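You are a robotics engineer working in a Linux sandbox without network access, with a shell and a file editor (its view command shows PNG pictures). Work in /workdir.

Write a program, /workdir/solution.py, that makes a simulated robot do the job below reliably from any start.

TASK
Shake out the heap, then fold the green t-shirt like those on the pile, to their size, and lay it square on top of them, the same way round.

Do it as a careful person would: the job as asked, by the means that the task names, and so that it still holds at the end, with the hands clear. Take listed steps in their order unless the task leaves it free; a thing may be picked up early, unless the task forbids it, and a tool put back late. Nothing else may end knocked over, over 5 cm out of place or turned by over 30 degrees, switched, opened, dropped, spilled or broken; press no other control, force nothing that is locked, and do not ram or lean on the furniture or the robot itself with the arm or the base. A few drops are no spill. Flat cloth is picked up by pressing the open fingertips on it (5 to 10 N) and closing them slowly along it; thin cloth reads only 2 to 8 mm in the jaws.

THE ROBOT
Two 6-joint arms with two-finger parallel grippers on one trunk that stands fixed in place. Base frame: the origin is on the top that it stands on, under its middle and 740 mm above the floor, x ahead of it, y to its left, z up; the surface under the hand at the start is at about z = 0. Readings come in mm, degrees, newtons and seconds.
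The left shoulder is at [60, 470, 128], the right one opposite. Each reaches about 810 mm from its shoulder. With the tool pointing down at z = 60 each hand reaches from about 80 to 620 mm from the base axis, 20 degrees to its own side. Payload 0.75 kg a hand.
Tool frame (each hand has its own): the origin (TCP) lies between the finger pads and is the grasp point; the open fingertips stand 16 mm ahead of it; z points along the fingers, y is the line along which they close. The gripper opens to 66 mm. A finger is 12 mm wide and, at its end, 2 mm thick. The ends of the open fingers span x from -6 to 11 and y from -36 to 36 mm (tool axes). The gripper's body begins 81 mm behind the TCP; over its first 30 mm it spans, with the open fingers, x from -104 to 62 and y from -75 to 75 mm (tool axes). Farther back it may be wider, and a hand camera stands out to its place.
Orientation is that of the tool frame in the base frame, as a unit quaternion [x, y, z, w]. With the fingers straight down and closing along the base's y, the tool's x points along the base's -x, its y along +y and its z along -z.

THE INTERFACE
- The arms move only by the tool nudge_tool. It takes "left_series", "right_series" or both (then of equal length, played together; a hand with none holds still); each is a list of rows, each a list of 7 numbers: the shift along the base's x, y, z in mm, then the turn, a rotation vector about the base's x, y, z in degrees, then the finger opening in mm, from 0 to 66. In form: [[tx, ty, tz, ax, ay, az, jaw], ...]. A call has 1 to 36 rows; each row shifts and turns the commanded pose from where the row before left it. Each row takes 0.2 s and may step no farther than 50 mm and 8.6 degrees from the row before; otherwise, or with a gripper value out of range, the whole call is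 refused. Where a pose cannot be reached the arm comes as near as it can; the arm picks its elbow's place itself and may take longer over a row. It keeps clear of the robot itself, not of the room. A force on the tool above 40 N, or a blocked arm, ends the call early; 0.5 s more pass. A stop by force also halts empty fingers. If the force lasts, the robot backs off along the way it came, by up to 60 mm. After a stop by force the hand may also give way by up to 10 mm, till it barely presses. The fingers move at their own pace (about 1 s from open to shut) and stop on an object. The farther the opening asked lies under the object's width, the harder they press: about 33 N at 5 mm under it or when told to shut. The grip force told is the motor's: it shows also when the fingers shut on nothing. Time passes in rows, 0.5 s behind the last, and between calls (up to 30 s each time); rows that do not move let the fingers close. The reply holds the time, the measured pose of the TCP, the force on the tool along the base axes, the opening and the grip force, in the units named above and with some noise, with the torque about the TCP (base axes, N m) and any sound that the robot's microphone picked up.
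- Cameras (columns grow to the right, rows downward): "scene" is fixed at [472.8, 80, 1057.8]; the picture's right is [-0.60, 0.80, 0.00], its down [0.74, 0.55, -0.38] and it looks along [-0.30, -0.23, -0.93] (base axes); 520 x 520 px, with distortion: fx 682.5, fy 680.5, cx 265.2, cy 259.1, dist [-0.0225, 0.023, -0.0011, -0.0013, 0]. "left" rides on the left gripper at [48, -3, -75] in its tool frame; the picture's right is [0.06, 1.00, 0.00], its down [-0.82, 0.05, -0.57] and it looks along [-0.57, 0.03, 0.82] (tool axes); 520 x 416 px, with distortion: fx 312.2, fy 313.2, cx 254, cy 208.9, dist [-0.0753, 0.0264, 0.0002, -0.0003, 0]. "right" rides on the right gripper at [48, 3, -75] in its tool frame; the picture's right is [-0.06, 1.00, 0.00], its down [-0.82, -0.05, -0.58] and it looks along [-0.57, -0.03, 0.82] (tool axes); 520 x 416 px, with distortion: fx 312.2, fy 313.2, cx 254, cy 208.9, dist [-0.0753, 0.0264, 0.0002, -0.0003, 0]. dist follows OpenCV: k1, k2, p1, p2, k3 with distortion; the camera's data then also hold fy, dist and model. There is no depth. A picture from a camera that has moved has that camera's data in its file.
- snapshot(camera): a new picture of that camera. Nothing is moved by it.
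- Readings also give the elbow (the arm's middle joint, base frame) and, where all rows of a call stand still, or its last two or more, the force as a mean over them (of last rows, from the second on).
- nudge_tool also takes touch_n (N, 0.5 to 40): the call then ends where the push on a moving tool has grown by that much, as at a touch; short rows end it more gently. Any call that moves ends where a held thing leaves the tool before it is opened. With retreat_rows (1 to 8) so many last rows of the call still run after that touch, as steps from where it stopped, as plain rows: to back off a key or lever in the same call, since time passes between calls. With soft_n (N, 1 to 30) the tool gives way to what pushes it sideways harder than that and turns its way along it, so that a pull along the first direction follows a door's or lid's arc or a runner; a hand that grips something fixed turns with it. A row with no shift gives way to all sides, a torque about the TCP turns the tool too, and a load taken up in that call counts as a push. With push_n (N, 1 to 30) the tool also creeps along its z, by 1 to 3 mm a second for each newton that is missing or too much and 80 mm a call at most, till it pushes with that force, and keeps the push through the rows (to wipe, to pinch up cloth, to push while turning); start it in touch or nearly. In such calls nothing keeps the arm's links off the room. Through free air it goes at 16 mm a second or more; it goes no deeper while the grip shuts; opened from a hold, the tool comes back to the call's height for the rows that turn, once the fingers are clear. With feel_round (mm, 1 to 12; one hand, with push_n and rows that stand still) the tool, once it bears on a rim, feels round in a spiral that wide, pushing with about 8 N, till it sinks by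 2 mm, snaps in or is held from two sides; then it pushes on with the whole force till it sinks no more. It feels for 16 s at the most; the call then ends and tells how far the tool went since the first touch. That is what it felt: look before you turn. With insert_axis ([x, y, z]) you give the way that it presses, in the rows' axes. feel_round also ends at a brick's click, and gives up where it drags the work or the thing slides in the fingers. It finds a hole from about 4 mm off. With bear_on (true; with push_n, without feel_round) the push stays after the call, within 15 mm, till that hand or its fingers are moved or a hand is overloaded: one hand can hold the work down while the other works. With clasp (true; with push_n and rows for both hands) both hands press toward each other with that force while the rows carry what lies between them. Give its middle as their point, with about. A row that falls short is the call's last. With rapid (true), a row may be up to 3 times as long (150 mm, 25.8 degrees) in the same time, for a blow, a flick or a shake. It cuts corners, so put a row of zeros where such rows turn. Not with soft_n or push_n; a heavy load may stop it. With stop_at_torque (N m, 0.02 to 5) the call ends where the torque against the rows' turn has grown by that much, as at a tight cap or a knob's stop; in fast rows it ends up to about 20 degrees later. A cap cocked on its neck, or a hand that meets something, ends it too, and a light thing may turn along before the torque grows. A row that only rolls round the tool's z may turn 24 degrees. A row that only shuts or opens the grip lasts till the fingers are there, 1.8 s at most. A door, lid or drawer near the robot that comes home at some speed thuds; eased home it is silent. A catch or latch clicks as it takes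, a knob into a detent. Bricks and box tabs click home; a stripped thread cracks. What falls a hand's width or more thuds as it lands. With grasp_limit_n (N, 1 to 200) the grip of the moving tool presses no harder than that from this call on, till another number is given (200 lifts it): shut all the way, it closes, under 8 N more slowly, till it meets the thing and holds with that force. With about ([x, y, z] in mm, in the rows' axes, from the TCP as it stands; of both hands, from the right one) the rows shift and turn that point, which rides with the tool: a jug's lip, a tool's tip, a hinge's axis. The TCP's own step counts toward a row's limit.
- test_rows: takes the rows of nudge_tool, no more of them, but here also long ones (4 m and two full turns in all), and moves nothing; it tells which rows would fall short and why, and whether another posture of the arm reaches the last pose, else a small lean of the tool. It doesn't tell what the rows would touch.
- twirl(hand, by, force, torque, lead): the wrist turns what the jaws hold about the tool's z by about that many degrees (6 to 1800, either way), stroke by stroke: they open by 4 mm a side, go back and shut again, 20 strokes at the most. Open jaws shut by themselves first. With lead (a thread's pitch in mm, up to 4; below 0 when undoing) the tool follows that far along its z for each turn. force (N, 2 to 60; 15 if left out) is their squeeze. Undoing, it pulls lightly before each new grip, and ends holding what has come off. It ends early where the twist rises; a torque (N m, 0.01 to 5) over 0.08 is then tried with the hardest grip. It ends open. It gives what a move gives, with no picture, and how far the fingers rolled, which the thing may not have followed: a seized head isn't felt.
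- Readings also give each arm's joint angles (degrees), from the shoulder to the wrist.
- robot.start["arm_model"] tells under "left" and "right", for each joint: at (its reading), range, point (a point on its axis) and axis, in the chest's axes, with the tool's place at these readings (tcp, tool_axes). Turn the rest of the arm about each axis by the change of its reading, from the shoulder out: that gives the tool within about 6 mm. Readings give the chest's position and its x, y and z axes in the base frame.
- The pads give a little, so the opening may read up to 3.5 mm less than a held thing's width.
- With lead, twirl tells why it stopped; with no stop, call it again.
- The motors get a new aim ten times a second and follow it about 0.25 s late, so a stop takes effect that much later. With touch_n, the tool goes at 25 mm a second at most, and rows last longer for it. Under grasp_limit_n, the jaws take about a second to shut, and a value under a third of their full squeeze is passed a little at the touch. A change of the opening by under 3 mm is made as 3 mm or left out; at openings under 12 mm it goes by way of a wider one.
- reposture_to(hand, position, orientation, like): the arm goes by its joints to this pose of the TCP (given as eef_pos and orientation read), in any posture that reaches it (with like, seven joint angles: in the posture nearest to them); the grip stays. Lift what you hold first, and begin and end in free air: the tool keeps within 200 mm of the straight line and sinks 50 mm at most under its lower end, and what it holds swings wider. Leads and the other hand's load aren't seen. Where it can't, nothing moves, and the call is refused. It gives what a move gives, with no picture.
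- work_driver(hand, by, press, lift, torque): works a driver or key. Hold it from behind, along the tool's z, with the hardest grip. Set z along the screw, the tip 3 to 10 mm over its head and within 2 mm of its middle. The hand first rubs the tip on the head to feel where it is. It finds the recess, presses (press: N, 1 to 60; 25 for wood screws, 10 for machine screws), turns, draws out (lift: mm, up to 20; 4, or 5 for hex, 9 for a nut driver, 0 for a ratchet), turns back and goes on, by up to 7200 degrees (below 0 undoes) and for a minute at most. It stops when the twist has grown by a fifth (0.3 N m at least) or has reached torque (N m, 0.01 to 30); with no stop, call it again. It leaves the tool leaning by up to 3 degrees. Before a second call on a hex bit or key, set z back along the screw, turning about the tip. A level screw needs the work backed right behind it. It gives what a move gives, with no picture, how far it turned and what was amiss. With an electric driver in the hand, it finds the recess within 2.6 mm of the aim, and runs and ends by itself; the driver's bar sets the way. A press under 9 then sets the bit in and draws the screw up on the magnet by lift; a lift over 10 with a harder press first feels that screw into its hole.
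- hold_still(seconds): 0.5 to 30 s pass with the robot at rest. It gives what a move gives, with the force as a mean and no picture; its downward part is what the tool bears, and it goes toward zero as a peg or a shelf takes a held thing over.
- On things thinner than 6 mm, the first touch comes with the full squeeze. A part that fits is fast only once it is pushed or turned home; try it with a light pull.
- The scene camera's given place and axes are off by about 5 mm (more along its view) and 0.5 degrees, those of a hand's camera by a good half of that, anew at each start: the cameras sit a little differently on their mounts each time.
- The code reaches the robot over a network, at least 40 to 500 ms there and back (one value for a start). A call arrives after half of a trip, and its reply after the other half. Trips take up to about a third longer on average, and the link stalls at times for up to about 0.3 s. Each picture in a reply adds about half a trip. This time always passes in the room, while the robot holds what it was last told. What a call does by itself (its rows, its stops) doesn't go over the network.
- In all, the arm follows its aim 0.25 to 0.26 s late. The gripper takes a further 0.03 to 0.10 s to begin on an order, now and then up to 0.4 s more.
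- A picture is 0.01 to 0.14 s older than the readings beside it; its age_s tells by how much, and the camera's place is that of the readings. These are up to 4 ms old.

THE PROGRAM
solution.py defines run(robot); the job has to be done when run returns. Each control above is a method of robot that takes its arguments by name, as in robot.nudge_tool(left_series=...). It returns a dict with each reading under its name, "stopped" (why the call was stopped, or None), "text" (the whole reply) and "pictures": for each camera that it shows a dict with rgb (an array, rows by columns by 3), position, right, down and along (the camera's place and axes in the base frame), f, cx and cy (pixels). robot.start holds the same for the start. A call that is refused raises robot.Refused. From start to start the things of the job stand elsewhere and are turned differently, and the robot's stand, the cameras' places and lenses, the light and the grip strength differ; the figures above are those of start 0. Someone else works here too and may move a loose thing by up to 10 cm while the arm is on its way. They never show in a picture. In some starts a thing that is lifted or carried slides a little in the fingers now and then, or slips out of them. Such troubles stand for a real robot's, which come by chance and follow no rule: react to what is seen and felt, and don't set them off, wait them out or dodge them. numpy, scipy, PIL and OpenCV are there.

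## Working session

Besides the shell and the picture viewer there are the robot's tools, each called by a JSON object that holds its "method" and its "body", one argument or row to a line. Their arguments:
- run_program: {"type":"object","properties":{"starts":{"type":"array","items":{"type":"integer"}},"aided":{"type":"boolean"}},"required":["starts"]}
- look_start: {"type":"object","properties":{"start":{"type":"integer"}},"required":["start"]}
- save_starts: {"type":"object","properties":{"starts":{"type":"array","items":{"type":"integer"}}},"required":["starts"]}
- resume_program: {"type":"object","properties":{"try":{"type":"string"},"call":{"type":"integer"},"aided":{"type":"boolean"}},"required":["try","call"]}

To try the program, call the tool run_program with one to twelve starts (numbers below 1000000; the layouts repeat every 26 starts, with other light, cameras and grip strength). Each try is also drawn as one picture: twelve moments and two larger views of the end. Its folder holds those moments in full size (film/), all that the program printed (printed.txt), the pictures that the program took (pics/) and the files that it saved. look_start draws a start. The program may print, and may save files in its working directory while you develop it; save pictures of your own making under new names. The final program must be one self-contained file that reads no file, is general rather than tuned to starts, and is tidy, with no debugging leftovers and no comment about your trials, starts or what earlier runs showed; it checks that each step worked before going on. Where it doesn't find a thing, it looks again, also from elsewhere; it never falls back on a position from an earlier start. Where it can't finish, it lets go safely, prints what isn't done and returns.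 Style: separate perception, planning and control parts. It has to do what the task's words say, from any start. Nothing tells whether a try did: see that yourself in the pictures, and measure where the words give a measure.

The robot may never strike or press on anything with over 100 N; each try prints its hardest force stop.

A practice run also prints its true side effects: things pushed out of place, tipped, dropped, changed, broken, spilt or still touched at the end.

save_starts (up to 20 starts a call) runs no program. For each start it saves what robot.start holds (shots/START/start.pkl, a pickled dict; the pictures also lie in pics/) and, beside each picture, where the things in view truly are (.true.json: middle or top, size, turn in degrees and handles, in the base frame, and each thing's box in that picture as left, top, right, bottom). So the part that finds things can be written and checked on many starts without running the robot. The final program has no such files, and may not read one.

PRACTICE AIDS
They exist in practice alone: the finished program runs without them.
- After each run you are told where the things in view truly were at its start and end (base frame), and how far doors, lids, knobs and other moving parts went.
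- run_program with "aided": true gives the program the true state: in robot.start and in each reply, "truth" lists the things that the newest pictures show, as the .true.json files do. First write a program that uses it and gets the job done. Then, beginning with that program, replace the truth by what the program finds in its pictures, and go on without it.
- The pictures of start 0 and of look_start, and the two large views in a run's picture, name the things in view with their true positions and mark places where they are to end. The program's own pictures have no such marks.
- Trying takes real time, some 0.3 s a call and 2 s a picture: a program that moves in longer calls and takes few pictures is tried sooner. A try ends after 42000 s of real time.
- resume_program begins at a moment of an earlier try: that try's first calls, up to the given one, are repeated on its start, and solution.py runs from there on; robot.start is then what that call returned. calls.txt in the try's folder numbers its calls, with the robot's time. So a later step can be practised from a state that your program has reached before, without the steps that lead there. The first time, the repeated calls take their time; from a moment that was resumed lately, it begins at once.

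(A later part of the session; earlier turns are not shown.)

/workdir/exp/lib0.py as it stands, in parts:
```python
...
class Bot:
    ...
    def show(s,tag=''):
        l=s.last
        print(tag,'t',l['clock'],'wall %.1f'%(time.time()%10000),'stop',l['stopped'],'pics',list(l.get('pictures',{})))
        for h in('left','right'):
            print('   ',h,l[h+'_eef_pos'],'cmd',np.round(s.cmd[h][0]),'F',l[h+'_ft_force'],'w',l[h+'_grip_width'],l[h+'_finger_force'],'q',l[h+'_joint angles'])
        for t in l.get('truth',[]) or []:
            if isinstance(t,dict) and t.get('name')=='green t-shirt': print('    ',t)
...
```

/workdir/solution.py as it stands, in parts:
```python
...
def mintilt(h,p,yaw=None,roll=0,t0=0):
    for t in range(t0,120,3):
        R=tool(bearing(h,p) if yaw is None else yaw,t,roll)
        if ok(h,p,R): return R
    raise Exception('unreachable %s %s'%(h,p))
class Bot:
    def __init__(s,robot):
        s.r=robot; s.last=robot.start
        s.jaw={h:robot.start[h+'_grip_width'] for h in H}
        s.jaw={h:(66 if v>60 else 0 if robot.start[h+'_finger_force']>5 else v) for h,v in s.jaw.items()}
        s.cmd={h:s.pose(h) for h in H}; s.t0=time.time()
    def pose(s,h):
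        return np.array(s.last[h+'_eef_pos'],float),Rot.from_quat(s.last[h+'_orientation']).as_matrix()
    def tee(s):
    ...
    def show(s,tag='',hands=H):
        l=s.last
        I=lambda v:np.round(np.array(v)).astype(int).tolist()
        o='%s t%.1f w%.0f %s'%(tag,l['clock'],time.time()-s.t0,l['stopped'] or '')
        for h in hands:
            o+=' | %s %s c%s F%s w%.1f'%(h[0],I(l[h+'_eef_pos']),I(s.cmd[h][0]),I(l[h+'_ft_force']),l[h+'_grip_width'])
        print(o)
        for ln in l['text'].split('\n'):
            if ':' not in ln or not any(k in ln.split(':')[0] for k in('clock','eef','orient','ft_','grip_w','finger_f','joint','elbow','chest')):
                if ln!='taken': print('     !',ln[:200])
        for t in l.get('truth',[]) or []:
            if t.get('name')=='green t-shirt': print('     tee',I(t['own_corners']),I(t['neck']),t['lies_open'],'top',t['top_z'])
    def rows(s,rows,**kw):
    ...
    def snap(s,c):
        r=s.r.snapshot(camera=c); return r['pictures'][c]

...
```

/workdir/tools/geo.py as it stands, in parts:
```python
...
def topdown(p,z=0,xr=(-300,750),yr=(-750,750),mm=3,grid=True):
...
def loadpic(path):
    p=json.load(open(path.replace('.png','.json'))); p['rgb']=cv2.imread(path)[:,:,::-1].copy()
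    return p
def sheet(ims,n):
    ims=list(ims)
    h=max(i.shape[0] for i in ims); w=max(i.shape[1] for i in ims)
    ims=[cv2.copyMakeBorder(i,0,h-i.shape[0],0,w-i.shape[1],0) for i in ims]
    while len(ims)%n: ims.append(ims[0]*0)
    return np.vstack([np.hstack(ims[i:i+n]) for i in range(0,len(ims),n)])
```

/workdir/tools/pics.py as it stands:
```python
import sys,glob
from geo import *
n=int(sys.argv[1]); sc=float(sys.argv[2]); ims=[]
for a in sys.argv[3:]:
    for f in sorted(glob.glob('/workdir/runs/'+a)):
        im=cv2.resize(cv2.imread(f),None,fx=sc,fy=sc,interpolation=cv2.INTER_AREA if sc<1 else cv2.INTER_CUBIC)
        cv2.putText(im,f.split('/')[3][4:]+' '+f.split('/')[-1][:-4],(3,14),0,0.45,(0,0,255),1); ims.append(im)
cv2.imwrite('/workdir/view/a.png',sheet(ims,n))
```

{"method": "run_program", "body": {
  "starts": [25,17,4,18,6,1],
  "aided": true
}}

```text
start 25: the program ran to its end; ended at 17 s after 14 calls; force stops 1, the hardest at 54 N; side effects: none; picture: runs/006_start25/film.png
truly, at the start (base frame, mm): green t-shirt middle [190.0, -146.0, 32.0], its own corners (two of the hem, then the upper outer ends) [[266.0, -122.0, 1.0], [198.0, -147.0, 1.0], [119.0, -62.0, 1.0], [262.0, -207.0, 1.0]], the middle of its top edge [103.0, -144.0, 5.0], 21% lying open; folded green t-shirt middle [372.0, 315.0, 39.0], turned 95.0 degrees; folded green t-shirt middle [360.0, 308.0, 18.0], turned 92.0 degrees; pile board middle [367.0, 310.0, 4.0], turned 94.0 degrees
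truly, at the end (base frame, mm): green t-shirt middle [190.0, -146.0, 32.0], its own corners (two of the hem, then the upper outer ends) [[266.0, -122.0, 1.0], [198.0, -147.0, 1.0], [119.0, -62.0, 1.0], [262.0, -207.0, 1.0]], the middle of its top edge [103.0, -144.0, 5.0], 21% lying open
it at 54 N (the readings are from after the stop) (hand on the other arm); the commanded pose is now the measured one
     tee [[266, -122, 1], [198, -147, 1], [119, -62, 1], [262, -207, 1]] [103, -144, 5] 0.21 top 111.0
press t7.0 w4  | l [128, -39, 118] c[128, -39, 118] F[2, -12, 1] w35.8 | r [261, -229, 134] c[261, -229, 134] F[2, 3, 2] w36.0
     ! right_mean force: [1.13, 0.98, -0.17]
     ! stops so far: 1, the hardest at 54 N
     tee [[266, -122, 1], [198, -147, 1], [119, -62, 1], [262, -207, 1]] [103, -144, 5] 0.21 top 111.0
shut t8.2 w5  | l [128, -39, 118] c[128, -39, 118] F[1, -9, 0] w0.0 | r [260, -228, 134] c[260, -228, 134] F[3, 3, 2] w0.0
     ! stops so far: 1, the hardest at 54 N
     tee [[266, -122, 1], [198, -147, 1], [119, -62, 1], [262, -207, 1]] [103, -144, 5] 0.21 top 111.0
up t9.7 w6  | l [129, -38, 237] c[260, 95, 470] F[-1, 4, -1] w0.0 | r [260, -232, 249] c[260, -315, 470] F[-2, -3, -4] w0.0
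     ! left hand out of reach, approached as far as the arm can: row 3 (row 3: the arm is stretched; short by 10.0 mm and 0.0 degrees)
     ! stops so far: 1, the hardest at 54 N
     tee [[266, -122, 1], [198, -147, 1], [119, -62, 1], [262, -207, 1]] [103, -144, 5] 0.21 top 111.0
shaken t12.0 w8  | l [128, -41, 234] c[260, 95, 470] F[-1, 5, -1] w0.0 | r [258, -232, 245] c[260, -315, 470] F[-1, -1, -3] w0.0
     ! left hand out of reach, approached as far as the arm can: row 3 (row 3: the arm is stretched; short by 3.0 mm and 0.0 degrees)
     ! stops so far: 1, the hardest at 54 N
     tee [[266, -122, 1], [198, -147, 1], [119, -62, 1], [262, -207, 1]] [103, -144, 5] 0.21 top 111.0
laid t13.9 w10  | l [-7, -36, 184] c[420, 95, 40] F[2, 6, 0] w0.0 | r [122, -231, 208] c[420, -315, 40] F[10, -2, 8] w0.0
     ! left hand out of reach, approached as far as the arm can: row 4 (row 4: the arm would meet the robot's body; short by 16.0 mm and 1.0 degrees)
     ! stops so far: 1, the hardest at 54 N
     tee [[266, -122, 1], [198, -147, 1], [119, -62, 1], [262, -207, 1]] [103, -144, 5] 0.21 top 111.0
done t16.9 w12  | l [-6, -38, 187] c[300, 400, 300] F[1, 4, -2] w30.0 | r [110, -231, 241] c[300, -440, 300] F[-1, -5, -3] w30.0
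     ! left hand out of reach, approached as far as the arm can: row 1 (row 1: joint 5 at its end (1 is at the shoulder); short by 38.0 mm and 0.0 degrees)
     ! stops so far: 1, the hardest at 54 N
     tee [[266, -122, 1], [198, -147, 1], [119, -62, 1], [262, -207, 1]] [103, -144, 5] 0.21 top 111.0
wall 5314.922139167786

start 17: the program ran to its end; ended at 29 s after 14 calls; force stops 0; side effects: none; picture: runs/006_start17/film.png
truly, at the start (base frame, mm): green t-shirt middle [220.0, -133.0, 32.0], its own corners (two of the hem, then the upper outer ends) [[295.0, -107.0, 1.0], [228.0, -134.0, 1.0], [146.0, -51.0, 1.0], [294.0, -192.0, 1.0]], the middle of its top edge [134.0, -134.0, 5.0], 20% lying open; folded green t-shirt middle [302.0, 280.0, 39.0], turned 87.0 degrees; folded green t-shirt middle [292.0, 281.0, 18.0], turned 85.0 degrees; pile board middle [296.0, 275.0, 4.0], turned 86.0 degrees
truly, at the end (base frame, mm): green t-shirt middle [199.0, 55.0, 30.0], its own corners (two of the hem, then the upper outer ends) [[207.0, 16.0, 1.0], [188.0, 83.0, 8.0], [295.0, 41.0, 20.0], [219.0, 103.0, 1.0]], the middle of its top edge [180.0, -26.0, 23.0], 20% lying open; folded green t-shirt middle [302.0, 280.0, 39.0], turned 87.0 degrees; folded green t-shirt middle [292.0, 281.0, 18.0], turned 85.0 degrees; pile board middle [296.0, 275.0, 4.0], turned 86.0 degrees
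wall 5300.765821218491
pre t6.2 w5  | l [148, -49, 24] c[154, -60, 30] F[-5, 14, 3] w35.6 | r [303, -201, 36] c[285, -185, 30] F[8, -15, 10] w35.6
     tee [[295, -107, 1], [228, -134, 1], [146, -50, 1], [294, -192, 1]] [134, -134, 5] 0.21 top 111.0
press t7.6 w16  | l [147, -50, 24] c[147, -50, 24] F[-3, 11, 10] w35.3 | r [303, -201, 35] c[303, -201, 35] F[8, -14, 8] w35.6
     ! right_mean force: [8.14, -14.24, 8.62]
     tee [[295, -107, 1], [228, -134, 1], [146, -50, 1], [294, -192, 1]] [134, -134, 5] 0.21 top 111.0
shut t13.4 w62  | l [142, -53, 23] c[142, -53, 23] F[-6, 14, 8] w4.7 | r [302, -200, 35] c[302, -200, 35] F[8, -14, 9] w0.0
     tee [[295, -107, 1], [228, -134, 1], [140, -56, 7], [294, -192, 1]] [133, -134, 5] 0.2 top 111.0
up t17.5 w89  | l [271, 83, 461] c[260, 95, 470] F[2, -3, 4] w4.0 | r [249, -299, 465] c[260, -315, 470] F[0, 2, -4] w0.0
     tee [[259, -16, 2], [275, 96, 145], [272, 69, 454], [305, 96, 10]] [333, -8, 241] 0.12 top 464.0
shaken t20.2 w105  | l [267, 85, 462] c[260, 95, 470] F[-3, 4, -6] w4.0 | r [245, -306, 469] c[260, -315, 470] F[-2, 2, -4] w0.0
     tee [[227, 11, 2], [286, 93, 144], [268, 72, 454], [285, 79, 11]] [312, -20, 243] 0.11 top 465.0
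laid t22.8 w120 stopped in row 4 (right hand): the arm was blocked (upper arm on something outside); the commanded pose is now the measured one | l [173, 86, 426] c[173, 86, 426] F[-1, 4, -4] w4.0 | r [152, -305, 437] c[152, -305, 437] F[-1, 2, 0] w0.0
     ! the right upper arm leant on something, up to 65 N
     ! hardest press of base, trunk or arm so far: 43 N
     ! stops so far: 1
     ! stopped in row 4 (right hand): the arm was blocked (upper arm on something outside); the commanded pose is now the measured one
     tee [[204, 17, 2], [195, 96, 108], [172, 72, 419], [220, 100, 1]] [198, -20, 205] 0.11 top 429.0
done t28.4 w143  | l [299, 400, 309] c[300, 400, 300] F[0, -1, 2] w65.9 | r [298, -438, 303] c[300, -440, 300] F[1, 1, 3] w65.9
     ! the right upper arm leant on something, up to 6 N
     ! hardest press of base, trunk or arm so far: 43 N
     ! stops so far: 1
     tee [[207, 16, 1], [188, 83, 8], [295, 41, 20], [219, 103, 1]] [180, -26, 23] 0.2 top 99.0
wall 5444.283127307892

start 4: the program ran to its end; ended at 22 s after 14 calls; force stops 1, the hardest at 46 N; side effects: none; picture: runs/006_start4/film.png
truly, at the start (base frame, mm): green t-shirt middle [176.0, -69.0, 32.0], its own corners (two of the hem, then the upper outer ends) [[249.0, -99.0, 1.0], [181.0, -75.0, 1.0], [175.0, 42.0, 1.0], [192.0, -162.0, 1.0]], the middle of its top edge [111.0, -11.0, 5.0], 20% lying open; folded green t-shirt middle [312.0, 275.0, 39.0], turned 109.0 degrees; folded green t-shirt middle [303.0, 267.0, 18.0], turned 106.0 degrees; pile board middle [308.0, 269.0, 4.0], turned 107.0 degrees
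truly, at the end (base frame, mm): green t-shirt middle [176.0, -69.0, 32.0], its own corners (two of the hem, then the upper outer ends) [[249.0, -99.0, 1.0], [181.0, -75.0, 1.0], [175.0, 42.0, 1.0], [192.0, -162.0, 1.0]], the middle of its top edge [111.0, -11.0, 5.0], 20% lying open; folded green t-shirt middle [312.0, 275.0, 39.0], turned 109.0 degrees; folded green t-shirt middle [303.0, 267.0, 18.0], turned 106.0 degrees; pile board middle [308.0, 269.0, 4.0], turned 107.0 degrees
 the force on the tool passed its limit at 46 N (the readings are from after the stop) (hand on the other arm); the commanded pose is now the measured one
     tee [[249, -99, 1], [181, -75, 1], [175, 42, 1], [192, -162, 1]] [111, -11, 5] 0.2 top 111.0
press t6.4 w4  | l [202, 58, 94] c[202, 58, 94] F[1, 0, 1] w35.6 | r [210, -179, 94] c[210, -179, 94] F[0, -5, 0] w36.4
     ! right_mean force: [0.2, -3.76, -0.34]
     ! stops so far: 1, the hardest at 46 N
     tee [[249, -99, 1], [181, -75, 1], [175, 42, 1], [192, -162, 1]] [111, -11, 5] 0.2 top 111.0
shut t7.8 w5  | l [202, 58, 92] c[202, 58, 92] F[1, -2, 2] w0.0 | r [211, -179, 93] c[211, -179, 93] F[0, -2, 1] w0.0
     ! stops so far: 1, the hardest at 46 N
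     tee [[249, -99, 1], [181, -75, 1], [175, 42, 1], [192, -162, 1]] [111, -11, 5] 0.2 top 111.0
up t11.4 w7  | l [262, 85, 469] c[260, 95, 470] F[3, -5, 4] w0.0 | r [261, -310, 466] c[260, -315, 470] F[2, 2, 1] w0.0
     ! stops so far: 1, the hardest at 46 N
     tee [[249, -99, 1], [181, -75, 1], [175, 42, 1], [192, -162, 1]] [111, -11, 5] 0.2 top 111.0
shaken t14.2 w9  | l [256, 88, 466] c[260, 95, 470] F[-2, 2, -5] w0.0 | r [261, -312, 465] c[260, -315, 470] F[-1, 2, -5] w0.0
     ! stops so far: 1, the hardest at 46 N
     tee [[249, -99, 1], [181, -75, 1], [175, 42, 1], [192, -162, 1]] [111, -11, 5] 0.2 top 111.0
laid t16.7 w12 stopped in row 4 (right hand): the arm was blocked (upper arm on something outside); the commanded pose is now the measured one | l [140, 86, 428] c[140, 86, 428] F[0, 3, -2] w0.0 | r [146, -312, 433] c[146, -312, 433] F[1, 0, -1] w0.0
     ! right hand out of reach, approached as far as the arm can: row 4 (row 4: the arm can't take that pose from this posture; short by 6.0 mm and 0.0 degrees)
     ! the right upper arm leant on something, up to 42 N
     ! hardest press of base, trunk or arm so far: 42 N
     ! stops so far: 2, the hardest at 46 N
     ! stopped in row 4 (right hand): the arm was blocked (upper arm on something outside); the commanded pose is now the measured one
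     tee [[249, -99, 1], [181, -75, 1], [175, 42, 1], [192, -162, 1]] [111, -11, 5] 0.2 top 111.0
done t21.8 w15  | l [300, 399, 308] c[300, 400, 300] F[1, 0, 2] w66.0 | r [296, -435, 305] c[300, -440, 300] F[1, 0, 2] w65.8
     ! hardest press of base, trunk or arm so far: 42 N
     ! stops so far: 2, the hardest at 46 N
     tee [[249, -99, 1], [181, -75, 1], [175, 42, 1], [192, -162, 1]] [111, -11, 5] 0.2 top 111.0
wall 5318.30752325058

start 18: the program ran to its end; ended at 19 s after 14 calls; force stops 1, the hardest at 41 N; side effects: none; picture: runs/006_start18/film.png
truly, at the start (base frame, mm): green t-shirt middle [220.0, -56.0, 32.0], its own corners (two of the hem, then the upper outer ends) [[296.0, -80.0, 1.0], [225.0, -62.0, 1.0], [209.0, 54.0, 1.0], [244.0, -147.0, 1.0]], the middle of its top edge [150.0, -5.0, 5.0], 21% lying open; folded green t-shirt middle [316.0, 279.0, 39.0], turned 106.0 degrees; folded green t-shirt middle [307.0, 270.0, 18.0], turned 103.0 degrees; pile board middle [312.0, 273.0, 4.0], turned 105.0 degrees
truly, at the end (base frame, mm): green t-shirt middle [179.0, -306.0, 33.0], its own corners (two of the hem, then the upper outer ends) [[209.0, -315.0, 29.0], [254.0, -228.0, 2.0], [220.0, -302.0, 1.0], [197.0, -339.0, 82.0]], the middle of its top edge [143.0, -339.0, 6.0], 18% lying open; folded green t-shirt middle [316.0, 279.0, 39.0], turned 106.0 degrees; folded green t-shirt middle [307.0, 270.0, 18.0], turned 103.0 degrees; pile board middle [312.0, 273.0, 4.0], turned 105.0 degrees
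! right_mean force: [3.85, -30.14, 5.23]
     tee [[296, -80, 1], [225, -62, 1], [211, 53, 1], [244, -147, 1]] [150, -5, 5] 0.21 top 111.0
shut t7.7 w20  | l [238, 69, 20] c[238, 69, 20] F[-2, 32, 7] w0.0 | r [265, -170, 19] c[265, -170, 19] F[2, -33, 9] w0.6
     tee [[296, -80, 1], [225, -62, 1], [210, 53, 1], [256, -146, 1]] [150, -5, 5] 0.21 top 111.0
up t8.9 w32 stopped in row 4 (left hand): the force on the tool passed its limit at 41 N (the readings are from after the stop) (hand on the other arm); the commanded pose is now the measured one | l [238, 71, 82] c[238, 71, 82] F[1, -1, 2] w0.0 | r [264, -173, 81] c[264, -173, 81] F[1, 0, 1] w0.3
     ! stops so far: 1, the hardest at 41 N
     ! stopped in row 4 (left hand): the force on the tool passed its limit at 41 N (the readings are from after the stop) (hand on the other arm); the commanded pose is now the measured one
     tee [[296, -80, 1], [225, -62, 1], [210, 53, 1], [246, -188, 43]] [149, -6, 5] 0.23 top 108.0
shaken t12.8 w66  | l [260, 90, 462] c[260, 95, 470] F[-3, 4, -7] w0.0 | r [262, -315, 464] c[260, -315, 470] F[-2, 2, -6] w0.3
     ! stops so far: 1, the hardest at 41 N
     tee [[295, -307, 111], [278, -246, 2], [240, -300, 1], [281, -315, 431]] [239, -363, 183] 0.13 top 457.0
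laid t14.6 w77 stopped in row 4 (right hand): the arm was blocked (upper arm on something outside); the commanded pose is now the measured one | l [146, 86, 424] c[146, 86, 424] F[0, 2, -4] w0.0 | r [148, -313, 429] c[148, -313, 429] F[0, 2, 0] w0.3
     ! right hand out of reach, approached as far as the arm can: row 4 (row 4: the arm can't take that pose from this posture; short by 7.0 mm and 0.0 degrees)
     ! the right upper arm leant on something, up to 60 N
     ! hardest press of base, trunk or arm so far: 59 N
     ! stops so far: 2, the hardest at 41 N
     ! stopped in row 4 (right hand): the arm was blocked (upper arm on something outside); the commanded pose is now the measured one
     tee [[207, -319, 80], [253, -228, 2], [220, -301, 1], [169, -316, 398]] [139, -355, 144] 0.14 top 422.0
done t19.1 w92  | l [297, 400, 312] c[300, 400, 300] F[0, -1, 3] w65.7 | r [298, -436, 304] c[300, -440, 300] F[1, 1, 3] w66.0
     ! the right upper arm leant on something, up to 22 N
     ! hardest press of base, trunk or arm so far: 59 N
     ! stops so far: 2, the hardest at 41 N
     tee [[209, -315, 29], [254, -228, 2], [220, -302, 1], [197, -339, 82]] [143, -339, 6] 0.18 top 100.0
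wall 5394.747040510178

start 6: the program ran to its end; ended at 22 s after 14 calls; force stops 2, the hardest at 58 N; side effects: none; picture: runs/006_start6/film.png
truly, at the start (base frame, mm): green t-shirt middle [230.0, -170.0, 32.0], its own corners (two of the hem, then the upper outer ends) [[309.0, -176.0, 1.0], [237.0, -175.0, 1.0], [195.0, -66.0, 1.0], [274.0, -254.0, 1.0]], the middle of its top edge [150.0, -136.0, 5.0], 21% lying open; folded green t-shirt middle [288.0, 268.0, 39.0], turned 112.0 degrees; folded green t-shirt middle [280.0, 257.0, 18.0], turned 109.0 degrees; pile board middle [285.0, 261.0, 4.0], turned 110.0 degrees
truly, at the end (base frame, mm): green t-shirt middle [230.0, -170.0, 32.0], its own corners (two of the hem, then the upper outer ends) [[309.0, -176.0, 1.0], [237.0, -175.0, 1.0], [195.0, -66.0, 1.0], [274.0, -254.0, 1.0]], the middle of its top edge [150.0, -136.0, 5.0], 21% lying open; folded green t-shirt middle [288.0, 268.0, 39.0], turned 112.0 degrees; folded green t-shirt middle [280.0, 257.0, 18.0], turned 109.0 degrees; pile board middle [285.0, 261.0, 4.0], turned 110.0 degrees

     ! stopped in row 6 (left hand): the force on the tool passed its limit at 40 N (the readings are from after the stop) (hand on the other arm); the commanded pose is now the measured one
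     tee [[309, -176, 1], [237, -175, 1], [195, -66, 1], [274, -254, 1]] [150, -136, 5] 0.21 top 111.0
press t6.5 w4  | l [213, -54, 96] c[213, -54, 96] F[3, -9, 0] w35.9 | r [280, -271, 118] c[280, -271, 118] F[1, 2, 2] w35.9
     ! right_mean force: [1.19, 1.06, -0.51]
     ! stops so far: 1, the hardest at 40 N
     tee [[309, -176, 1], [237, -175, 1], [195, -66, 1], [274, -254, 1]] [150, -136, 5] 0.21 top 111.0
shut t7.8 w5  | l [213, -54, 96] c[213, -54, 96] F[3, -12, 1] w0.0 | r [280, -271, 116] c[280, -271, 116] F[2, 2, 2] w0.0
     ! stops so far: 1, the hardest at 40 N
     tee [[309, -176, 1], [237, -175, 1], [195, -66, 1], [274, -254, 1]] [150, -136, 5] 0.21 top 111.0
up t9.0 w5  | l [213, -52, 177] c[260, 95, 470] F[-2, 5, -1] w0.0 | r [278, -274, 191] c[260, -315, 470] F[0, 0, -2] w0.0
     ! left hand out of reach, approached as far as the arm can: row 2 (row 2: the arm is stretched; short by 8.0 mm and 0.0 degrees)
     ! stops so far: 1, the hardest at 40 N
     tee [[309, -176, 1], [237, -175, 1], [195, -66, 1], [274, -254, 1]] [150, -136, 5] 0.21 top 111.0
shaken t12.2 w8  | l [208, -46, 169] c[260, 95, 470] F[-2, 6, -2] w0.0 | r [277, -276, 193] c[260, -315, 470] F[1, 0, -3] w0.0
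     ! stops so far: 1, the hardest at 40 N
     tee [[309, -176, 1], [237, -175, 1], [195, -66, 1], [274, -254, 1]] [150, -136, 5] 0.21 top 111.0
laid t14.9 w12 stopped in row 9 (right hand): the force on the tool passed its limit at 58 N (the readings are from after the stop) (hand on the other arm); the commanded pose is now the measured one | l [73, -43, 17] c[73, -43, 17] F[1, -6, 4] w0.0 | r [156, -279, 39] c[156, -279, 39] F[2, -2, 3] w0.0
     ! stops so far: 2, the hardest at 58 N
     ! stopped in row 9 (right hand): the force on the tool passed its limit at 58 N (the readings are from after the stop) (hand on the other arm); the commanded pose is now the measured one
     tee [[309, -176, 1], [237, -175, 1], [195, -66, 1], [274, -254, 1]] [150, -136, 5] 0.21 top 111.0
done t21.3 w20  | l [298, 396, 306] c[300, 400, 300] F[-3, 1, -4] w64.1 | r [299, -436, 297] c[300, -440, 300] F[-5, 0, -4] w66.0
     ! stops so far: 2, the hardest at 58 N
     tee [[309, -176, 1], [237, -175, 1], [195, -66, 1], [274, -254, 1]] [150, -136, 5] 0.21 top 111.0
wall 5322.347319602966

start 1: the program ran to its end; ended at 20 s after 14 calls; force stops 1, the hardest at 55 N; side effects: none; picture: runs/006_start1/film.png
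truly, at the start (base frame, mm): green t-shirt middle [160.0, 97.0, 32.0], its own corners (two of the hem, then the upper outer ends) [[81.0, 105.0, 1.0], [154.0, 101.0, 1.0], [193.0, -8.0, 1.0], [118.0, 181.0, 1.0]], the middle of its top edge [239.0, 61.0, 5.0], 21% lying open; advent wreath leaflet middle [307.0, -836.0, 93.0], turned -88.0 degrees; folded green t-shirt middle [80.0, -240.0, 39.0], turned -100.0 degrees; folded green t-shirt middle [90.0, -241.0, 18.0], turned -103.0 degrees; pile board middle [86.0, -236.0, 4.0], turned -101.0 degrees
truly, at the end (base frame, mm): green t-shirt middle [160.0, 97.0, 32.0], its own corners (two of the hem, then the upper outer ends) [[81.0, 105.0, 1.0], [154.0, 101.0, 1.0], [193.0, -8.0, 1.0], [118.0, 181.0, 1.0]], the middle of its top edge [239.0, 61.0, 5.0], 21% lying open; folded green t-shirt middle [80.0, -240.0, 39.0], turned -100.0 degrees; folded green t-shirt middle [90.0, -241.0, 18.0], turned -103.0 degrees; pile board middle [86.0, -236.0, 4.0], turned -101.0 degrees
(the readings are from after the stop) (hand on the other arm); the commanded pose is now the measured one
     tee [[81, 105, 1], [154, 101, 1], [193, -8, 1], [118, 181, 1]] [239, 61, 5] 0.21 top 111.0
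press t6.0 w3  | l [121, 191, 145] c[121, 191, 145] F[1, 0, -1] w36.4 | r [187, -28, 141] c[187, -28, 141] F[3, 4, 5] w36.4
     ! right_mean force: [1.84, 4.6, 1.89]
     ! stops so far: 1, the hardest at 55 N
     tee [[81, 105, 1], [154, 101, 1], [193, -8, 1], [118, 181, 1]] [239, 61, 5] 0.21 top 111.0
shut t7.3 w4  | l [121, 191, 145] c[121, 191, 145] F[0, 0, 1] w0.0 | r [187, -28, 141] c[187, -28, 141] F[1, 2, 0] w0.0
     ! stops so far: 1, the hardest at 55 N
     tee [[81, 105, 1], [154, 101, 1], [193, -8, 1], [118, 181, 1]] [239, 61, 5] 0.21 top 111.0
up t10.7 w6  | l [262, 313, 467] c[260, 315, 470] F[0, -1, -2] w0.0 | r [261, -89, 470] c[260, -95, 470] F[2, 4, 5] w0.0
     ! stops so far: 1, the hardest at 55 N
     tee [[81, 105, 1], [154, 101, 1], [193, -8, 1], [118, 181, 1]] [239, 61, 5] 0.21 top 111.0
shaken t13.2 w8  | l [260, 313, 468] c[260, 315, 470] F[-2, -1, -4] w0.0 | r [258, -92, 468] c[260, -95, 470] F[-2, -5, -6] w0.0
     ! stops so far: 1, the hardest at 55 N
     tee [[81, 105, 1], [154, 101, 1], [193, -8, 1], [118, 181, 1]] [239, 61, 5] 0.21 top 111.0
laid t15.5 w11 stopped in row 4 (left hand): the arm was blocked (upper arm on something outside); the commanded pose is now the measured one | l [135, 313, 428] c[135, 313, 428] F[1, -2, 0] w0.0 | r [130, -91, 427] c[130, -91, 427] F[0, -1, -1] w0.0
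     ! left hand out of reach, approached as far as the arm can: row 4 (row 4: the arm can't take that pose from this posture; short by 6.0 mm and 0.0 degrees)
     ! the left upper arm leant on something, up to 78 N
     ! hardest press of base, trunk or arm so far: 70 N
     ! stops so far: 2, the hardest at 55 N
     ! stopped in row 4 (left hand): the arm was blocked (upper arm on something outside); the commanded pose is now the measured one
     tee [[81, 105, 1], [154, 101, 1], [193, -8, 1], [118, 181, 1]] [239, 61, 5] 0.21 top 111.0
done t20.2 w14  | l [297, 398, 304] c[300, 400, 300] F[0, 0, 1] w65.9 | r [300, -441, 309] c[300, -440, 300] F[1, 0, 2] w65.9
     ! the left upper arm leant on something, up to 16 N
     ! hardest press of base, trunk or arm so far: 70 N
     ! stops so far: 2, the hardest at 55 N
     tee [[81, 105, 1], [154, 101, 1], [193, -8, 1], [118, 181, 1]] [239, 61, 5] 0.21 top 111.0
wall 5315.033057689667
```

```bash
cd /workdir; cat > exp/lib2.py <<'E'
import numpy as np, cv2, time, json, pickle
from scipy.spatial.transform import Rotation as Rot, Slerp
H=('left','right')
SH={'left':np.array([60.,470,128]),'right':np.array([60.,-470,128])}
_log=None
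def log(*a):
    global _log
    if _log is None: _log=open('log.txt','w')
    print(*a,file=_log,flush=True)
def Rz(d): return Rot.from_euler('z',d,degrees=True).as_matrix()
def Ry(d): return Rot.from_euler('y',d,degrees=True).as_matrix()
def Rx(d): return Rot.from_euler('x',d,degrees=True).as_matrix()
def tool(yaw,tilt=0,roll=0): return Rz(yaw)@Ry(180-tilt)@Rz(roll)
def bearing(h,p): return np.degrees(np.arctan2(p[1]-SH[h][1],p[0]-SH[h][0]))
HAND=np.array([[0,22,-5,12],[0,-22,-5,12],[0,28,-45,20],[0,-28,-45,20],[0,55,-95,26],[0,-55,-95,26],[0,0,-110,48],[0,0,-160,42],[0,0,-200,46],[-60,0,-115,26],[-92,0,-120,32],[46,0,-85,20]],float)
def solve(h,p,R):
    """vectorised over R (N,3,3): margin ok, spheres, joints"""
    R=np.asarray(R).reshape(-1,3,3); p=np.broadcast_to(np.asarray(p,float),(len(R),3))
    W=p-200*R[:,:,2]-SH[h]; r=np.hypot(W[:,0],W[:,1]); d=np.linalg.norm(W,axis=1)
    psi=np.arctan2(W[:,1],W[:,0]); e=np.arctan2(r,W[:,2])
    a=e-np.arccos(np.clip((305.9**2+d*d-300**2)/(2*305.9*d),-1,1)); f=e+np.arccos(np.clip((300**2+d*d-305.9**2)/(2*300*d),-1,1))
    M=np.swapaxes(Rot.from_euler('ZY',np.c_[psi,f]).as_matrix(),1,2)@R
    q2=np.degrees(a)-11.25; q4=np.degrees(f)-q2
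    q6=np.degrees(np.arccos(np.clip(M[:,2,2],-1,1))); q5=np.degrees(np.arctan2(M[:,1,2],M[:,0,2])); q7=np.degrees(np.arctan2(M[:,2,1],-M[:,2,0]))
    E=SH[h]+305.9*np.c_[np.sin(a)*np.cos(psi),np.sin(a)*np.sin(psi),np.cos(a)]
    C=p[:,None]+np.einsum('nij,kj->nki',R,HAND[:,:3]); Wr=W+SH[h]
    t=np.linspace(0,.85,6)[None,:,None]
    C=np.concatenate([C,E[:,None]*(1-t)+Wr[:,None]*t],1); rad=np.r_[HAND[:,3],48,45,42,40,40,40]
    good=(d<594)&(q2<66)&(q4<168)&(q6>12)&(q6<121)&(abs(q5)<140)&(abs(q7)<168)&(r>70)
    good&=((abs(C[:,:,1])+rad).max(1)<552)&((C[:,:,0]-rad).min(1)>-190)&((C[:,:,0]+rad).max(1)<XMAX[0])
    good&=(np.hypot(C[:,:,0],C[:,:,1])-rad-np.where(C[:,:,2]-rad<70,50,25)).min(1)>8
    good&=(C[:,4:,2]-rad[4:]).min(1)>4
    base=np.hypot(C[:,:12,0]-60,C[:,:12,1]-SH[h][1])-rad[:12]-np.where(C[:,:12,2]-rad[:12]<30,105,np.where(C[:,:12,2]-rad[:12]<190,65,-999))
    good&=base.min(1)>5
    return good,C,rad,np.c_[np.degrees(psi),q2,q4,q5,q6,q7]
XMAX=[900]
def ok(h,p,R): return bool(solve(h,p,R)[0][0])
def gap(L,Rr):
    _,A,ra,_=solve('left',*L); _,B,rb,_=solve('right',*Rr)
    return (np.linalg.norm(A[0][:,None]-B[0][None],axis=2)-ra[:,None]-rb[None]).min()
_g=np.array([(x,y,z) for x in range(-100,101,10) for y in range(-100,101,10) for z in range(-90,91,15)],float)
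_g=_g[np.argsort(np.linalg.norm(_g,axis=1),kind='stable')]; _G=Rot.from_rotvec(_g,degrees=True).as_matrix()
def near(h,p,R):
    if ok(h,p,R): return R
    for a,b in((0,300),(300,1500),(1500,len(_G))):
        c=_G[a:b]@R; g=solve(h,p,c)[0]
        if g.any(): return c[np.argmax(g)]
    raise Exception('unreachable %s %s'%(h,p))
I=lambda v:np.round(np.array(v)).astype(int).tolist()
class Bot:
    def __init__(s,robot):
        s.r=robot; s.last=robot.start
        s.jaw={h:robot.start[h+'_grip_width'] for h in H}
        s.jaw={h:(66 if v>60 else 0 if robot.start[h+'_finger_force']>5 else v) for h,v in s.jaw.items()}
        s.cmd={h:s.pose(h) for h in H}; s.t0=time.time(); s.truth=robot.start.get('truth')
    def pose(s,h):
        return np.array(s.last[h+'_eef_pos'],float),Rot.from_quat(s.last[h+'_orientation']).as_matrix()
    def tee(s):
        return [t for t in s.truth if t['name']=='green t-shirt'][0]
    def show(s,tag='',hands=H):
        l=s.last
        o='%s t%.1f w%.0f'%(tag,l['clock'],time.time()-s.t0)
        for h in hands:
            o+=' | %s %s c%s F%s w%.1f'%(h[0],I(l[h+'_eef_pos']),I(s.cmd[h][0]),I(l[h+'_ft_force']),l[h+'_grip_width'])
        log(o)
        for t in s.truth or []:
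            if t.get('name')=='green t-shirt': log('     tee',I(t['own_corners']),I(t['neck']),t['lies_open'],'top',t['top_z'])
    def rows(s,rows,**kw):
        s.last=l=s.r.nudge_tool(**{h+'_series':[[float(v) for v in x] for x in r] for h,r in rows.items()},**kw)
        s.truth=l.get('truth') or s.truth
        for ln in l['text'].split('\n'):
            if not any(k in ln.split(':')[0] for k in('clock','eef','orient','ft_','grip_w','finger_f','joint angles','joints allow','elbow','chest','mean force','so far')): log('     !',ln[:200])
        s.short=bool(l['stopped']) or 'out of reach' in l['text']
        for h,r in rows.items():
            p,R=s.cmd[h]
            for x in r:
                p=p+np.array(x[:3]); R=Rot.from_rotvec(x[3:6],degrees=True).as_matrix()@R
            s.cmd[h]=(p,R); s.jaw[h]=r[-1][6]
            if s.short: s.cmd[h]=s.pose(h)
            elif 'push_n' in kw: s.cmd[h]=(p+R[:,2]*((s.pose(h)[0]-p)@R[:,2]),R)
        return s.last
    def path(s,pts,step=45,turn=8,fix=True,**kw):
        cur=dict(s.cmd); hs=[h for h in H if any(h in t for t in pts)]; jaw=dict(s.jaw); rows={h:[] for h in hs}; mg=999; bad=0
        for tg in pts:
            n=tg.get('n',1);D={}
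            for h in hs:
                t=tg.get(h,cur[h]); p0,R0=cur[h]; p=np.array(t[0],float); R=t[1] if len(t)>1 and t[1] is not None else R0
                if fix: R=near(h,p,R)
                j=t[2] if len(t)>2 else jaw[h]
                d=p-p0; w=Rot.from_matrix(R@R0.T).as_rotvec(degrees=True); D[h]=(d,w,j)
                n=max(n,int(np.ceil(np.linalg.norm(d)/tg.get('step',step))),int(np.ceil(np.linalg.norm(w)/turn)))
            for i in range(n):
                for h,(d,w,j) in D.items():
                    rows[h].append(list(d/n)+list(w/n)+[jaw[h]+(j-jaw[h])*(i+1)/n])
                    cur[h]=(cur[h][0]+d/n,Rot.from_rotvec(w/n,degrees=True).as_matrix()@cur[h][1]); bad+=not ok(h,*cur[h])
                mg=min(mg,gap(cur['left'],cur['right']))
            for h in D: jaw[h]=D[h][2]
        if bad or mg<15: log('     path: bad',bad,'gap',round(mg))
        N=len(rows[hs[0]])
        for i in range(0,N,36):
            s.rows({h:rows[h][i:i+36] for h in hs},**kw)
            if s.short: break
        return s.last
    def go(s,step=45,turn=8,n=1,**tg):
        kw={k:tg.pop(k) for k in list(tg) if k not in H}
        return s.path([dict(tg,n=n)],step,turn,**kw)
    def snap(s,c):
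        r=s.r.snapshot(camera=c); s.truth=r.get('truth') or s.truth; return r['pictures'][c]
def pinch_opts(h,g,a,tilt=15,wa=1):
    """tool orientations with level closing line; a = wished heading of the ridge"""
    Y,T,F=[v.ravel() for v in np.meshgrid(np.arange(-180,180,5.),np.arange(-45,51,5.),[0])]
    R=Rot.from_euler('ZY',np.c_[Y,180-T],degrees=True).as_matrix()
    tip=np.array([g[0],g[1],0.])
    g0,C,rad,q=solve(h,tip-16*R[:,:,2]+[0,0,2],R); g1=solve(h,tip-16*R[:,:,2]+[0,0,90],R)[0]
    cost=wa*abs((Y-a+90)%180-90)+.5*abs(T-tilt)+.1*abs(q[:,5])+.1*abs(q[:,3])
    i=np.where(g0&g1)[0]; i=i[np.argsort(cost[i])]
    return R[i],cost[i],C[i],rad,np.c_[Y,T][i]
def pinch_pair(G,**k):
    O={h:pinch_opts(h,*G[h],**k) for h in G}
    if len(G)==1: return {h:(G[h][0],O[h][0][0]) for h in G}
    A,B=O['left'],O['right']; c=A[1][:150,None]+B[1][None,:150]
    for f in np.argsort(c,axis=None):
        i,j=np.unravel_index(f,c.shape)
        if (np.linalg.norm(A[2][i][:,None]-B[2][j][None],axis=2)-A[3][:,None]-B[3][None]).min()>25:
            log('  pair',A[4][i],B[4][j]); return {'left':(G['left'][0],A[0][i]),'right':(G['right'][0],B[0][j])}
    raise Exception('no pair')
def pinch(b,G,jaw=36,z0=8,n=7):
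    T={h:np.array([g[0],g[1],z0])-16*R[:,2] for h,(g,R) in G.items()}
    b.path([{h:(T[h]+[0,0,90],G[h][1],jaw) for h in G},{h:(T[h],G[h][1],jaw) for h in G}]); b.show('pre',list(G))
    b.rows({h:[[0,0,0,0,0,0,jaw]]*2 for h in G},push_n=n); b.show('press',list(G))
    b.rows({h:[[0,0,0,0,0,0,0]] for h in G},push_n=n); b.show('shut',list(G))
E
cat > exp/e3.py <<'E'
def run(robot):
    b=Bot(robot)
    t=b.tee(); c=np.array(t['centre']); S=sorted([np.array(p) for p in t['own_corners'][2:]],key=lambda p:-p[1])
    G={}
    for h,p in zip(H,S):
        u=c-p; u[2]=0; u/=np.linalg.norm(u); G[h]=(p+u*12,np.degrees(np.arctan2(u[1],u[0])))
    G=pinch_pair(G)
    b.go(**{h:([g[0]+(SH[h][0]-g[0])*.1,g[1]+(SH[h][1]-g[1])*.1,200],R) for h,(g,R) in G.items()})
    pinch(b,G)
    yc=-90 if c[1]<0 else 90
    def both(x,z,w,t): return {'left':([x,yc+w/2,z],tool(-60,t)),'right':([x,yc-w/2,z],tool(60,t))}
    b.path([{h:(b.cmd[h][0]+[0,0,120],) for h in H},both(300,430,340,40),both(300,430,425,40)]); b.show('up'); b.snap('scene')
    b.path([both(300,360,415,40),both(300,360,415,40),both(300,440,425,40),both(300,440,425,40)]*2,step=140,turn=25,rapid=True); b.show('shaken'); b.snap('scene'); b.snap('left')
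    b.path([both(180,400,425,30),both(180,280,425,25),both(300,130,425,25),both(420,35,425,25)]); b.show('laid'); b.snap('scene')
    b.rows({h:[[0,0,0,0,0,0,30]] for h in H})
    b.path([{h:(b.cmd[h][0]+[0,0,80],) for h in H},{'left':([300,400,300],tool(0),66),'right':([300,-440,300],tool(0),66)}]); b.show('done'); b.snap('scene')
E
cat exp/lib2.py exp/e3.py > solution.py
```

```text
(no output)
```

{"method": "run_program", "body": {
  "starts": [17,4,6,7],
  "aided": true
}}

```text
start 17: the program ran to its end; ended at 29 s after 14 calls; force stops 0; side effects: none; picture: runs/007_start17/film.png
truly, at the start (base frame, mm): green t-shirt middle [220.0, -133.0, 32.0], its own corners (two of the hem, then the upper outer ends) [[295.0, -107.0, 1.0], [228.0, -134.0, 1.0], [146.0, -51.0, 1.0], [294.0, -192.0, 1.0]], the middle of its top edge [134.0, -134.0, 5.0], 20% lying open; folded green t-shirt middle [302.0, 280.0, 39.0], turned 87.0 degrees; folded green t-shirt middle [292.0, 281.0, 18.0], turned 85.0 degrees; pile board middle [296.0, 275.0, 4.0], turned 86.0 degrees
truly, at the end (base frame, mm): green t-shirt middle [382.0, -101.0, 10.0], its own corners (two of the hem, then the upper outer ends) [[245.0, -266.0, 2.0], [216.0, -1.0, 2.0], [426.0, 126.0, 13.0], [464.0, -251.0, 5.0]], the middle of its top edge [335.0, -97.0, 6.0], 55% lying open; folded green t-shirt middle [302.0, 280.0, 39.0], turned 87.0 degrees; folded green t-shirt middle [292.0, 281.0, 18.0], turned 85.0 degrees; pile board middle [296.0, 275.0, 4.0], turned 86.0 degrees

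start 4: the program ran to its end; ended at 28 s after 14 calls; force stops 0; side effects: none; picture: runs/007_start4/film.png
truly, at the start (base frame, mm): green t-shirt middle [176.0, -69.0, 32.0], its own corners (two of the hem, then the upper outer ends) [[249.0, -99.0, 1.0], [181.0, -75.0, 1.0], [175.0, 42.0, 1.0], [192.0, -162.0, 1.0]], the middle of its top edge [111.0, -11.0, 5.0], 20% lying open; folded green t-shirt middle [312.0, 275.0, 39.0], turned 109.0 degrees; folded green t-shirt middle [303.0, 267.0, 18.0], turned 106.0 degrees; pile board middle [308.0, 269.0, 4.0], turned 107.0 degrees
truly, at the end (base frame, mm): green t-shirt middle [355.0, -125.0, 7.0], its own corners (two of the hem, then the upper outer ends) [[177.0, -278.0, 8.0], [190.0, 16.0, 3.0], [436.0, 103.0, 9.0], [391.0, -300.0, 15.0]], the middle of its top edge [322.0, -106.0, 6.0], 62% lying open; folded green t-shirt middle [312.0, 275.0, 39.0], turned 109.0 degrees; folded green t-shirt middle [303.0, 267.0, 18.0], turned 106.0 degrees; pile board middle [308.0, 269.0, 4.0], turned 107.0 degrees

start 6: the program ran to its end; ended at 26 s after 14 calls; force stops 0; side effects: none; picture: runs/007_start6/film.png
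truly, at the start (base frame, mm): green t-shirt middle [230.0, -170.0, 32.0], its own corners (two of the hem, then the upper outer ends) [[309.0, -176.0, 1.0], [237.0, -175.0, 1.0], [195.0, -66.0, 1.0], [274.0, -254.0, 1.0]], the middle of its top edge [150.0, -136.0, 5.0], 21% lying open; folded green t-shirt middle [288.0, 268.0, 39.0], turned 112.0 degrees; folded green t-shirt middle [280.0, 257.0, 18.0], turned 109.0 degrees; pile board middle [285.0, 261.0, 4.0], turned 110.0 degrees
truly, at the end (base frame, mm): green t-shirt middle [180.0, -300.0, 31.0], its own corners (two of the hem, then the upper outer ends) [[204.0, -247.0, 2.0], [224.0, -388.0, 3.0], [145.0, -386.0, 12.0], [195.0, -237.0, 14.0]], the middle of its top edge [221.0, -300.0, 26.0], 17% lying open; folded green t-shirt middle [288.0, 268.0, 39.0], turned 112.0 degrees; folded green t-shirt middle [280.0, 257.0, 18.0], turned 109.0 degrees; pile board middle [285.0, 261.0, 4.0], turned 110.0 degrees

start 7: the program ran to its end; ended at 26 s after 14 calls; force stops 0; side effects: none; picture: runs/007_start7/film.png
truly, at the start (base frame, mm): green t-shirt middle [193.0, 193.0, 32.0], its own corners (two of the hem, then the upper outer ends) [[126.0, 152.0, 1.0], [186.0, 193.0, 1.0], [284.0, 130.0, 1.0], [109.0, 235.0, 1.0]], the middle of its top edge [278.0, 213.0, 5.0], 20% lying open; folded green t-shirt middle [202.0, -261.0, 39.0], turned -96.0 degrees; folded green t-shirt middle [212.0, -261.0, 18.0], turned -98.0 degrees; pile board middle [208.0, -257.0, 4.0], turned -97.0 degrees; advent wreath leaflet middle [470.0, -788.0, 93.0], turned -83.0 degrees
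truly, at the end (base frame, mm): green t-shirt middle [339.0, 114.0, 8.0], its own corners (two of the hem, then the upper outer ends) [[167.0, 277.0, 2.0], [151.0, -31.0, 2.0], [410.0, -116.0, 13.0], [387.0, 291.0, 6.0]], the middle of its top edge [317.0, 109.0, 2.0], 65% lying open; folded green t-shirt middle [202.0, -261.0, 39.0], turned -96.0 degrees; folded green t-shirt middle [212.0, -261.0, 18.0], turned -98.0 degrees; pile board middle [208.0, -257.0, 4.0], turned -97.0 degrees
```

```bash
cd /workdir; cat runs/007_start4/log.txt; grep -h -e '!' -e path -e shut -e '^up' runs/007_start{6,7,17}/log.txt; cat > tools/tops.py <<'E'
import sys,glob
from geo import *
n=int(sys.argv[1]); mm=float(sys.argv[2]); ims=[]
for a in sys.argv[3:]:
    for f in sorted(glob.glob('/workdir/runs/'+a)):
        im=topdown(loadpic(f),xr=(-60,600),yr=(-500,500),mm=mm)
        cv2.putText(im,f.split('/')[3][4:]+' '+f.split('/')[-1][:-4],(23,28),0,0.5,(0,0,255),1); ims.append(im)
cv2.imwrite('/workdir/view/a.png',sheet(ims,n))
E
python3 tools/pics.py 4 0.85 '007_start[47]/pics/0[1-9]*scene.png' '007_start17/pics/0[1-9]*scene.png'
```

```text
  pair [-90.  25.] [100.  15.]
     path: bad 9 gap 103
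pre t5.1 w4 | l [178, 40, 26] c[175, 37, 23] F[1, 0, 2] w35.6 | r [191, -156, 27] c[191, -154, 23] F[0, 1, 2] w36.4
     tee [[249, -99, 1], [181, -75, 1], [175, 41, 1], [192, -162, 1]] [111, -11, 5] 0.2 top 111.0
press t6.3 w14 | l [178, 39, 20] c[175, 36, 21] F[0, 2, 3] w35.6 | r [192, -154, 22] c[191, -154, 23] F[0, -2, 7] w36.4
     tee [[250, -99, 1], [181, -75, 1], [175, 41, 1], [192, -160, 1]] [111, -11, 5] 0.2 top 111.0
shut t12.0 w184 | l [177, 36, 19] c[175, 35, 20] F[-1, 5, 10] w2.6 | r [192, -154, 22] c[191, -154, 22] F[0, -2, 9] w6.0
     tee [[249, -100, 1], [181, -75, 1], [179, 38, 8], [187, -162, 1]] [111, -11, 5] 0.19 top 111.0
     path: bad 5 gap 36
up t15.2 w225 | l [304, 113, 418] c[300, 122, 430] F[3, -5, 6] w2.6 | r [301, -298, 419] c[300, -302, 430] F[1, 2, -2] w3.4
     tee [[333, -265, 133], [334, 25, 132], [309, 116, 404], [299, -297, 390]] [314, -113, 308] 0.17 top 422.0
shaken t17.9 w246 | l [298, 116, 427] c[300, 122, 440] F[-2, 3, -6] w2.6 | r [300, -300, 431] c[300, -302, 440] F[-4, 2, -5] w3.4
     tee [[321, -272, 144], [322, 23, 142], [302, 118, 413], [297, -298, 402]] [304, -112, 322] 0.14 top 433.0
     path: bad 4 gap 304
laid t22.4 w283 | l [412, 123, 28] c[420, 122, 35] F[-3, 2, 1] w2.6 | r [408, -298, 28] c[420, -302, 35] F[-5, 0, 3] w3.4
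     tee [[177, -272, 7], [190, 17, 2], [413, 123, 14], [397, -301, 6]] [321, -100, 6] 0.59 top 34.0
done t27.5 w309 | l [303, 398, 290] c[300, 400, 300] F[0, -1, -3] w66.0 | r [299, -436, 291] c[300, -440, 300] F[0, 1, -3] w66.0
     tee [[177, -278, 8], [190, 16, 3], [436, 103, 9], [391, -300, 15]] [322, -106, 6] 0.62 top 38.0
shut t11.4 w77 | l [199, -77, 17] c[198, -75, 17] F[-2, 8, 8] w6.2 | r [267, -242, 21] c[268, -242, 21] F[0, 0, 9] w5.6
     path: bad 9 gap 37
up t16.1 w135 | l [302, 108, 418] c[300, 122, 430] F[3, -10, 6] w5.9 | r [301, -297, 423] c[300, -302, 430] F[1, 6, 1] w4.5
     path: bad 4 gap 304
     ! stopped in row 4 (left hand): the held thing left the tool; the commanded pose is now the measured one
     path: bad 9 gap 90
shut t9.7 w39 | l [116, 228, 20] c[120, 230, 20] F[-1, -1, 10] w2.8 | r [284, 135, 14] c[279, 131, 15] F[-4, -10, 8] w3.2
     path: bad 8 gap 31
up t13.1 w67 | l [300, 300, 423] c[300, 302, 430] F[2, -2, 0] w2.3 | r [299, -108, 416] c[300, -122, 430] F[4, 7, 4] w3.0
     path: bad 4 gap 304
shut t12.0 w90 | l [149, -60, 22] c[152, -57, 22] F[-2, 4, 8] w4.3 | r [284, -182, 22] c[284, -184, 22] F[1, 2, 10] w6.5
     path: bad 6 gap 39
up t16.5 w141 | l [303, 111, 418] c[300, 122, 430] F[4, -7, 6] w4.3 | r [302, -300, 422] c[300, -302, 430] F[2, 3, 0] w2.9
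     path: bad 4 gap 304
```

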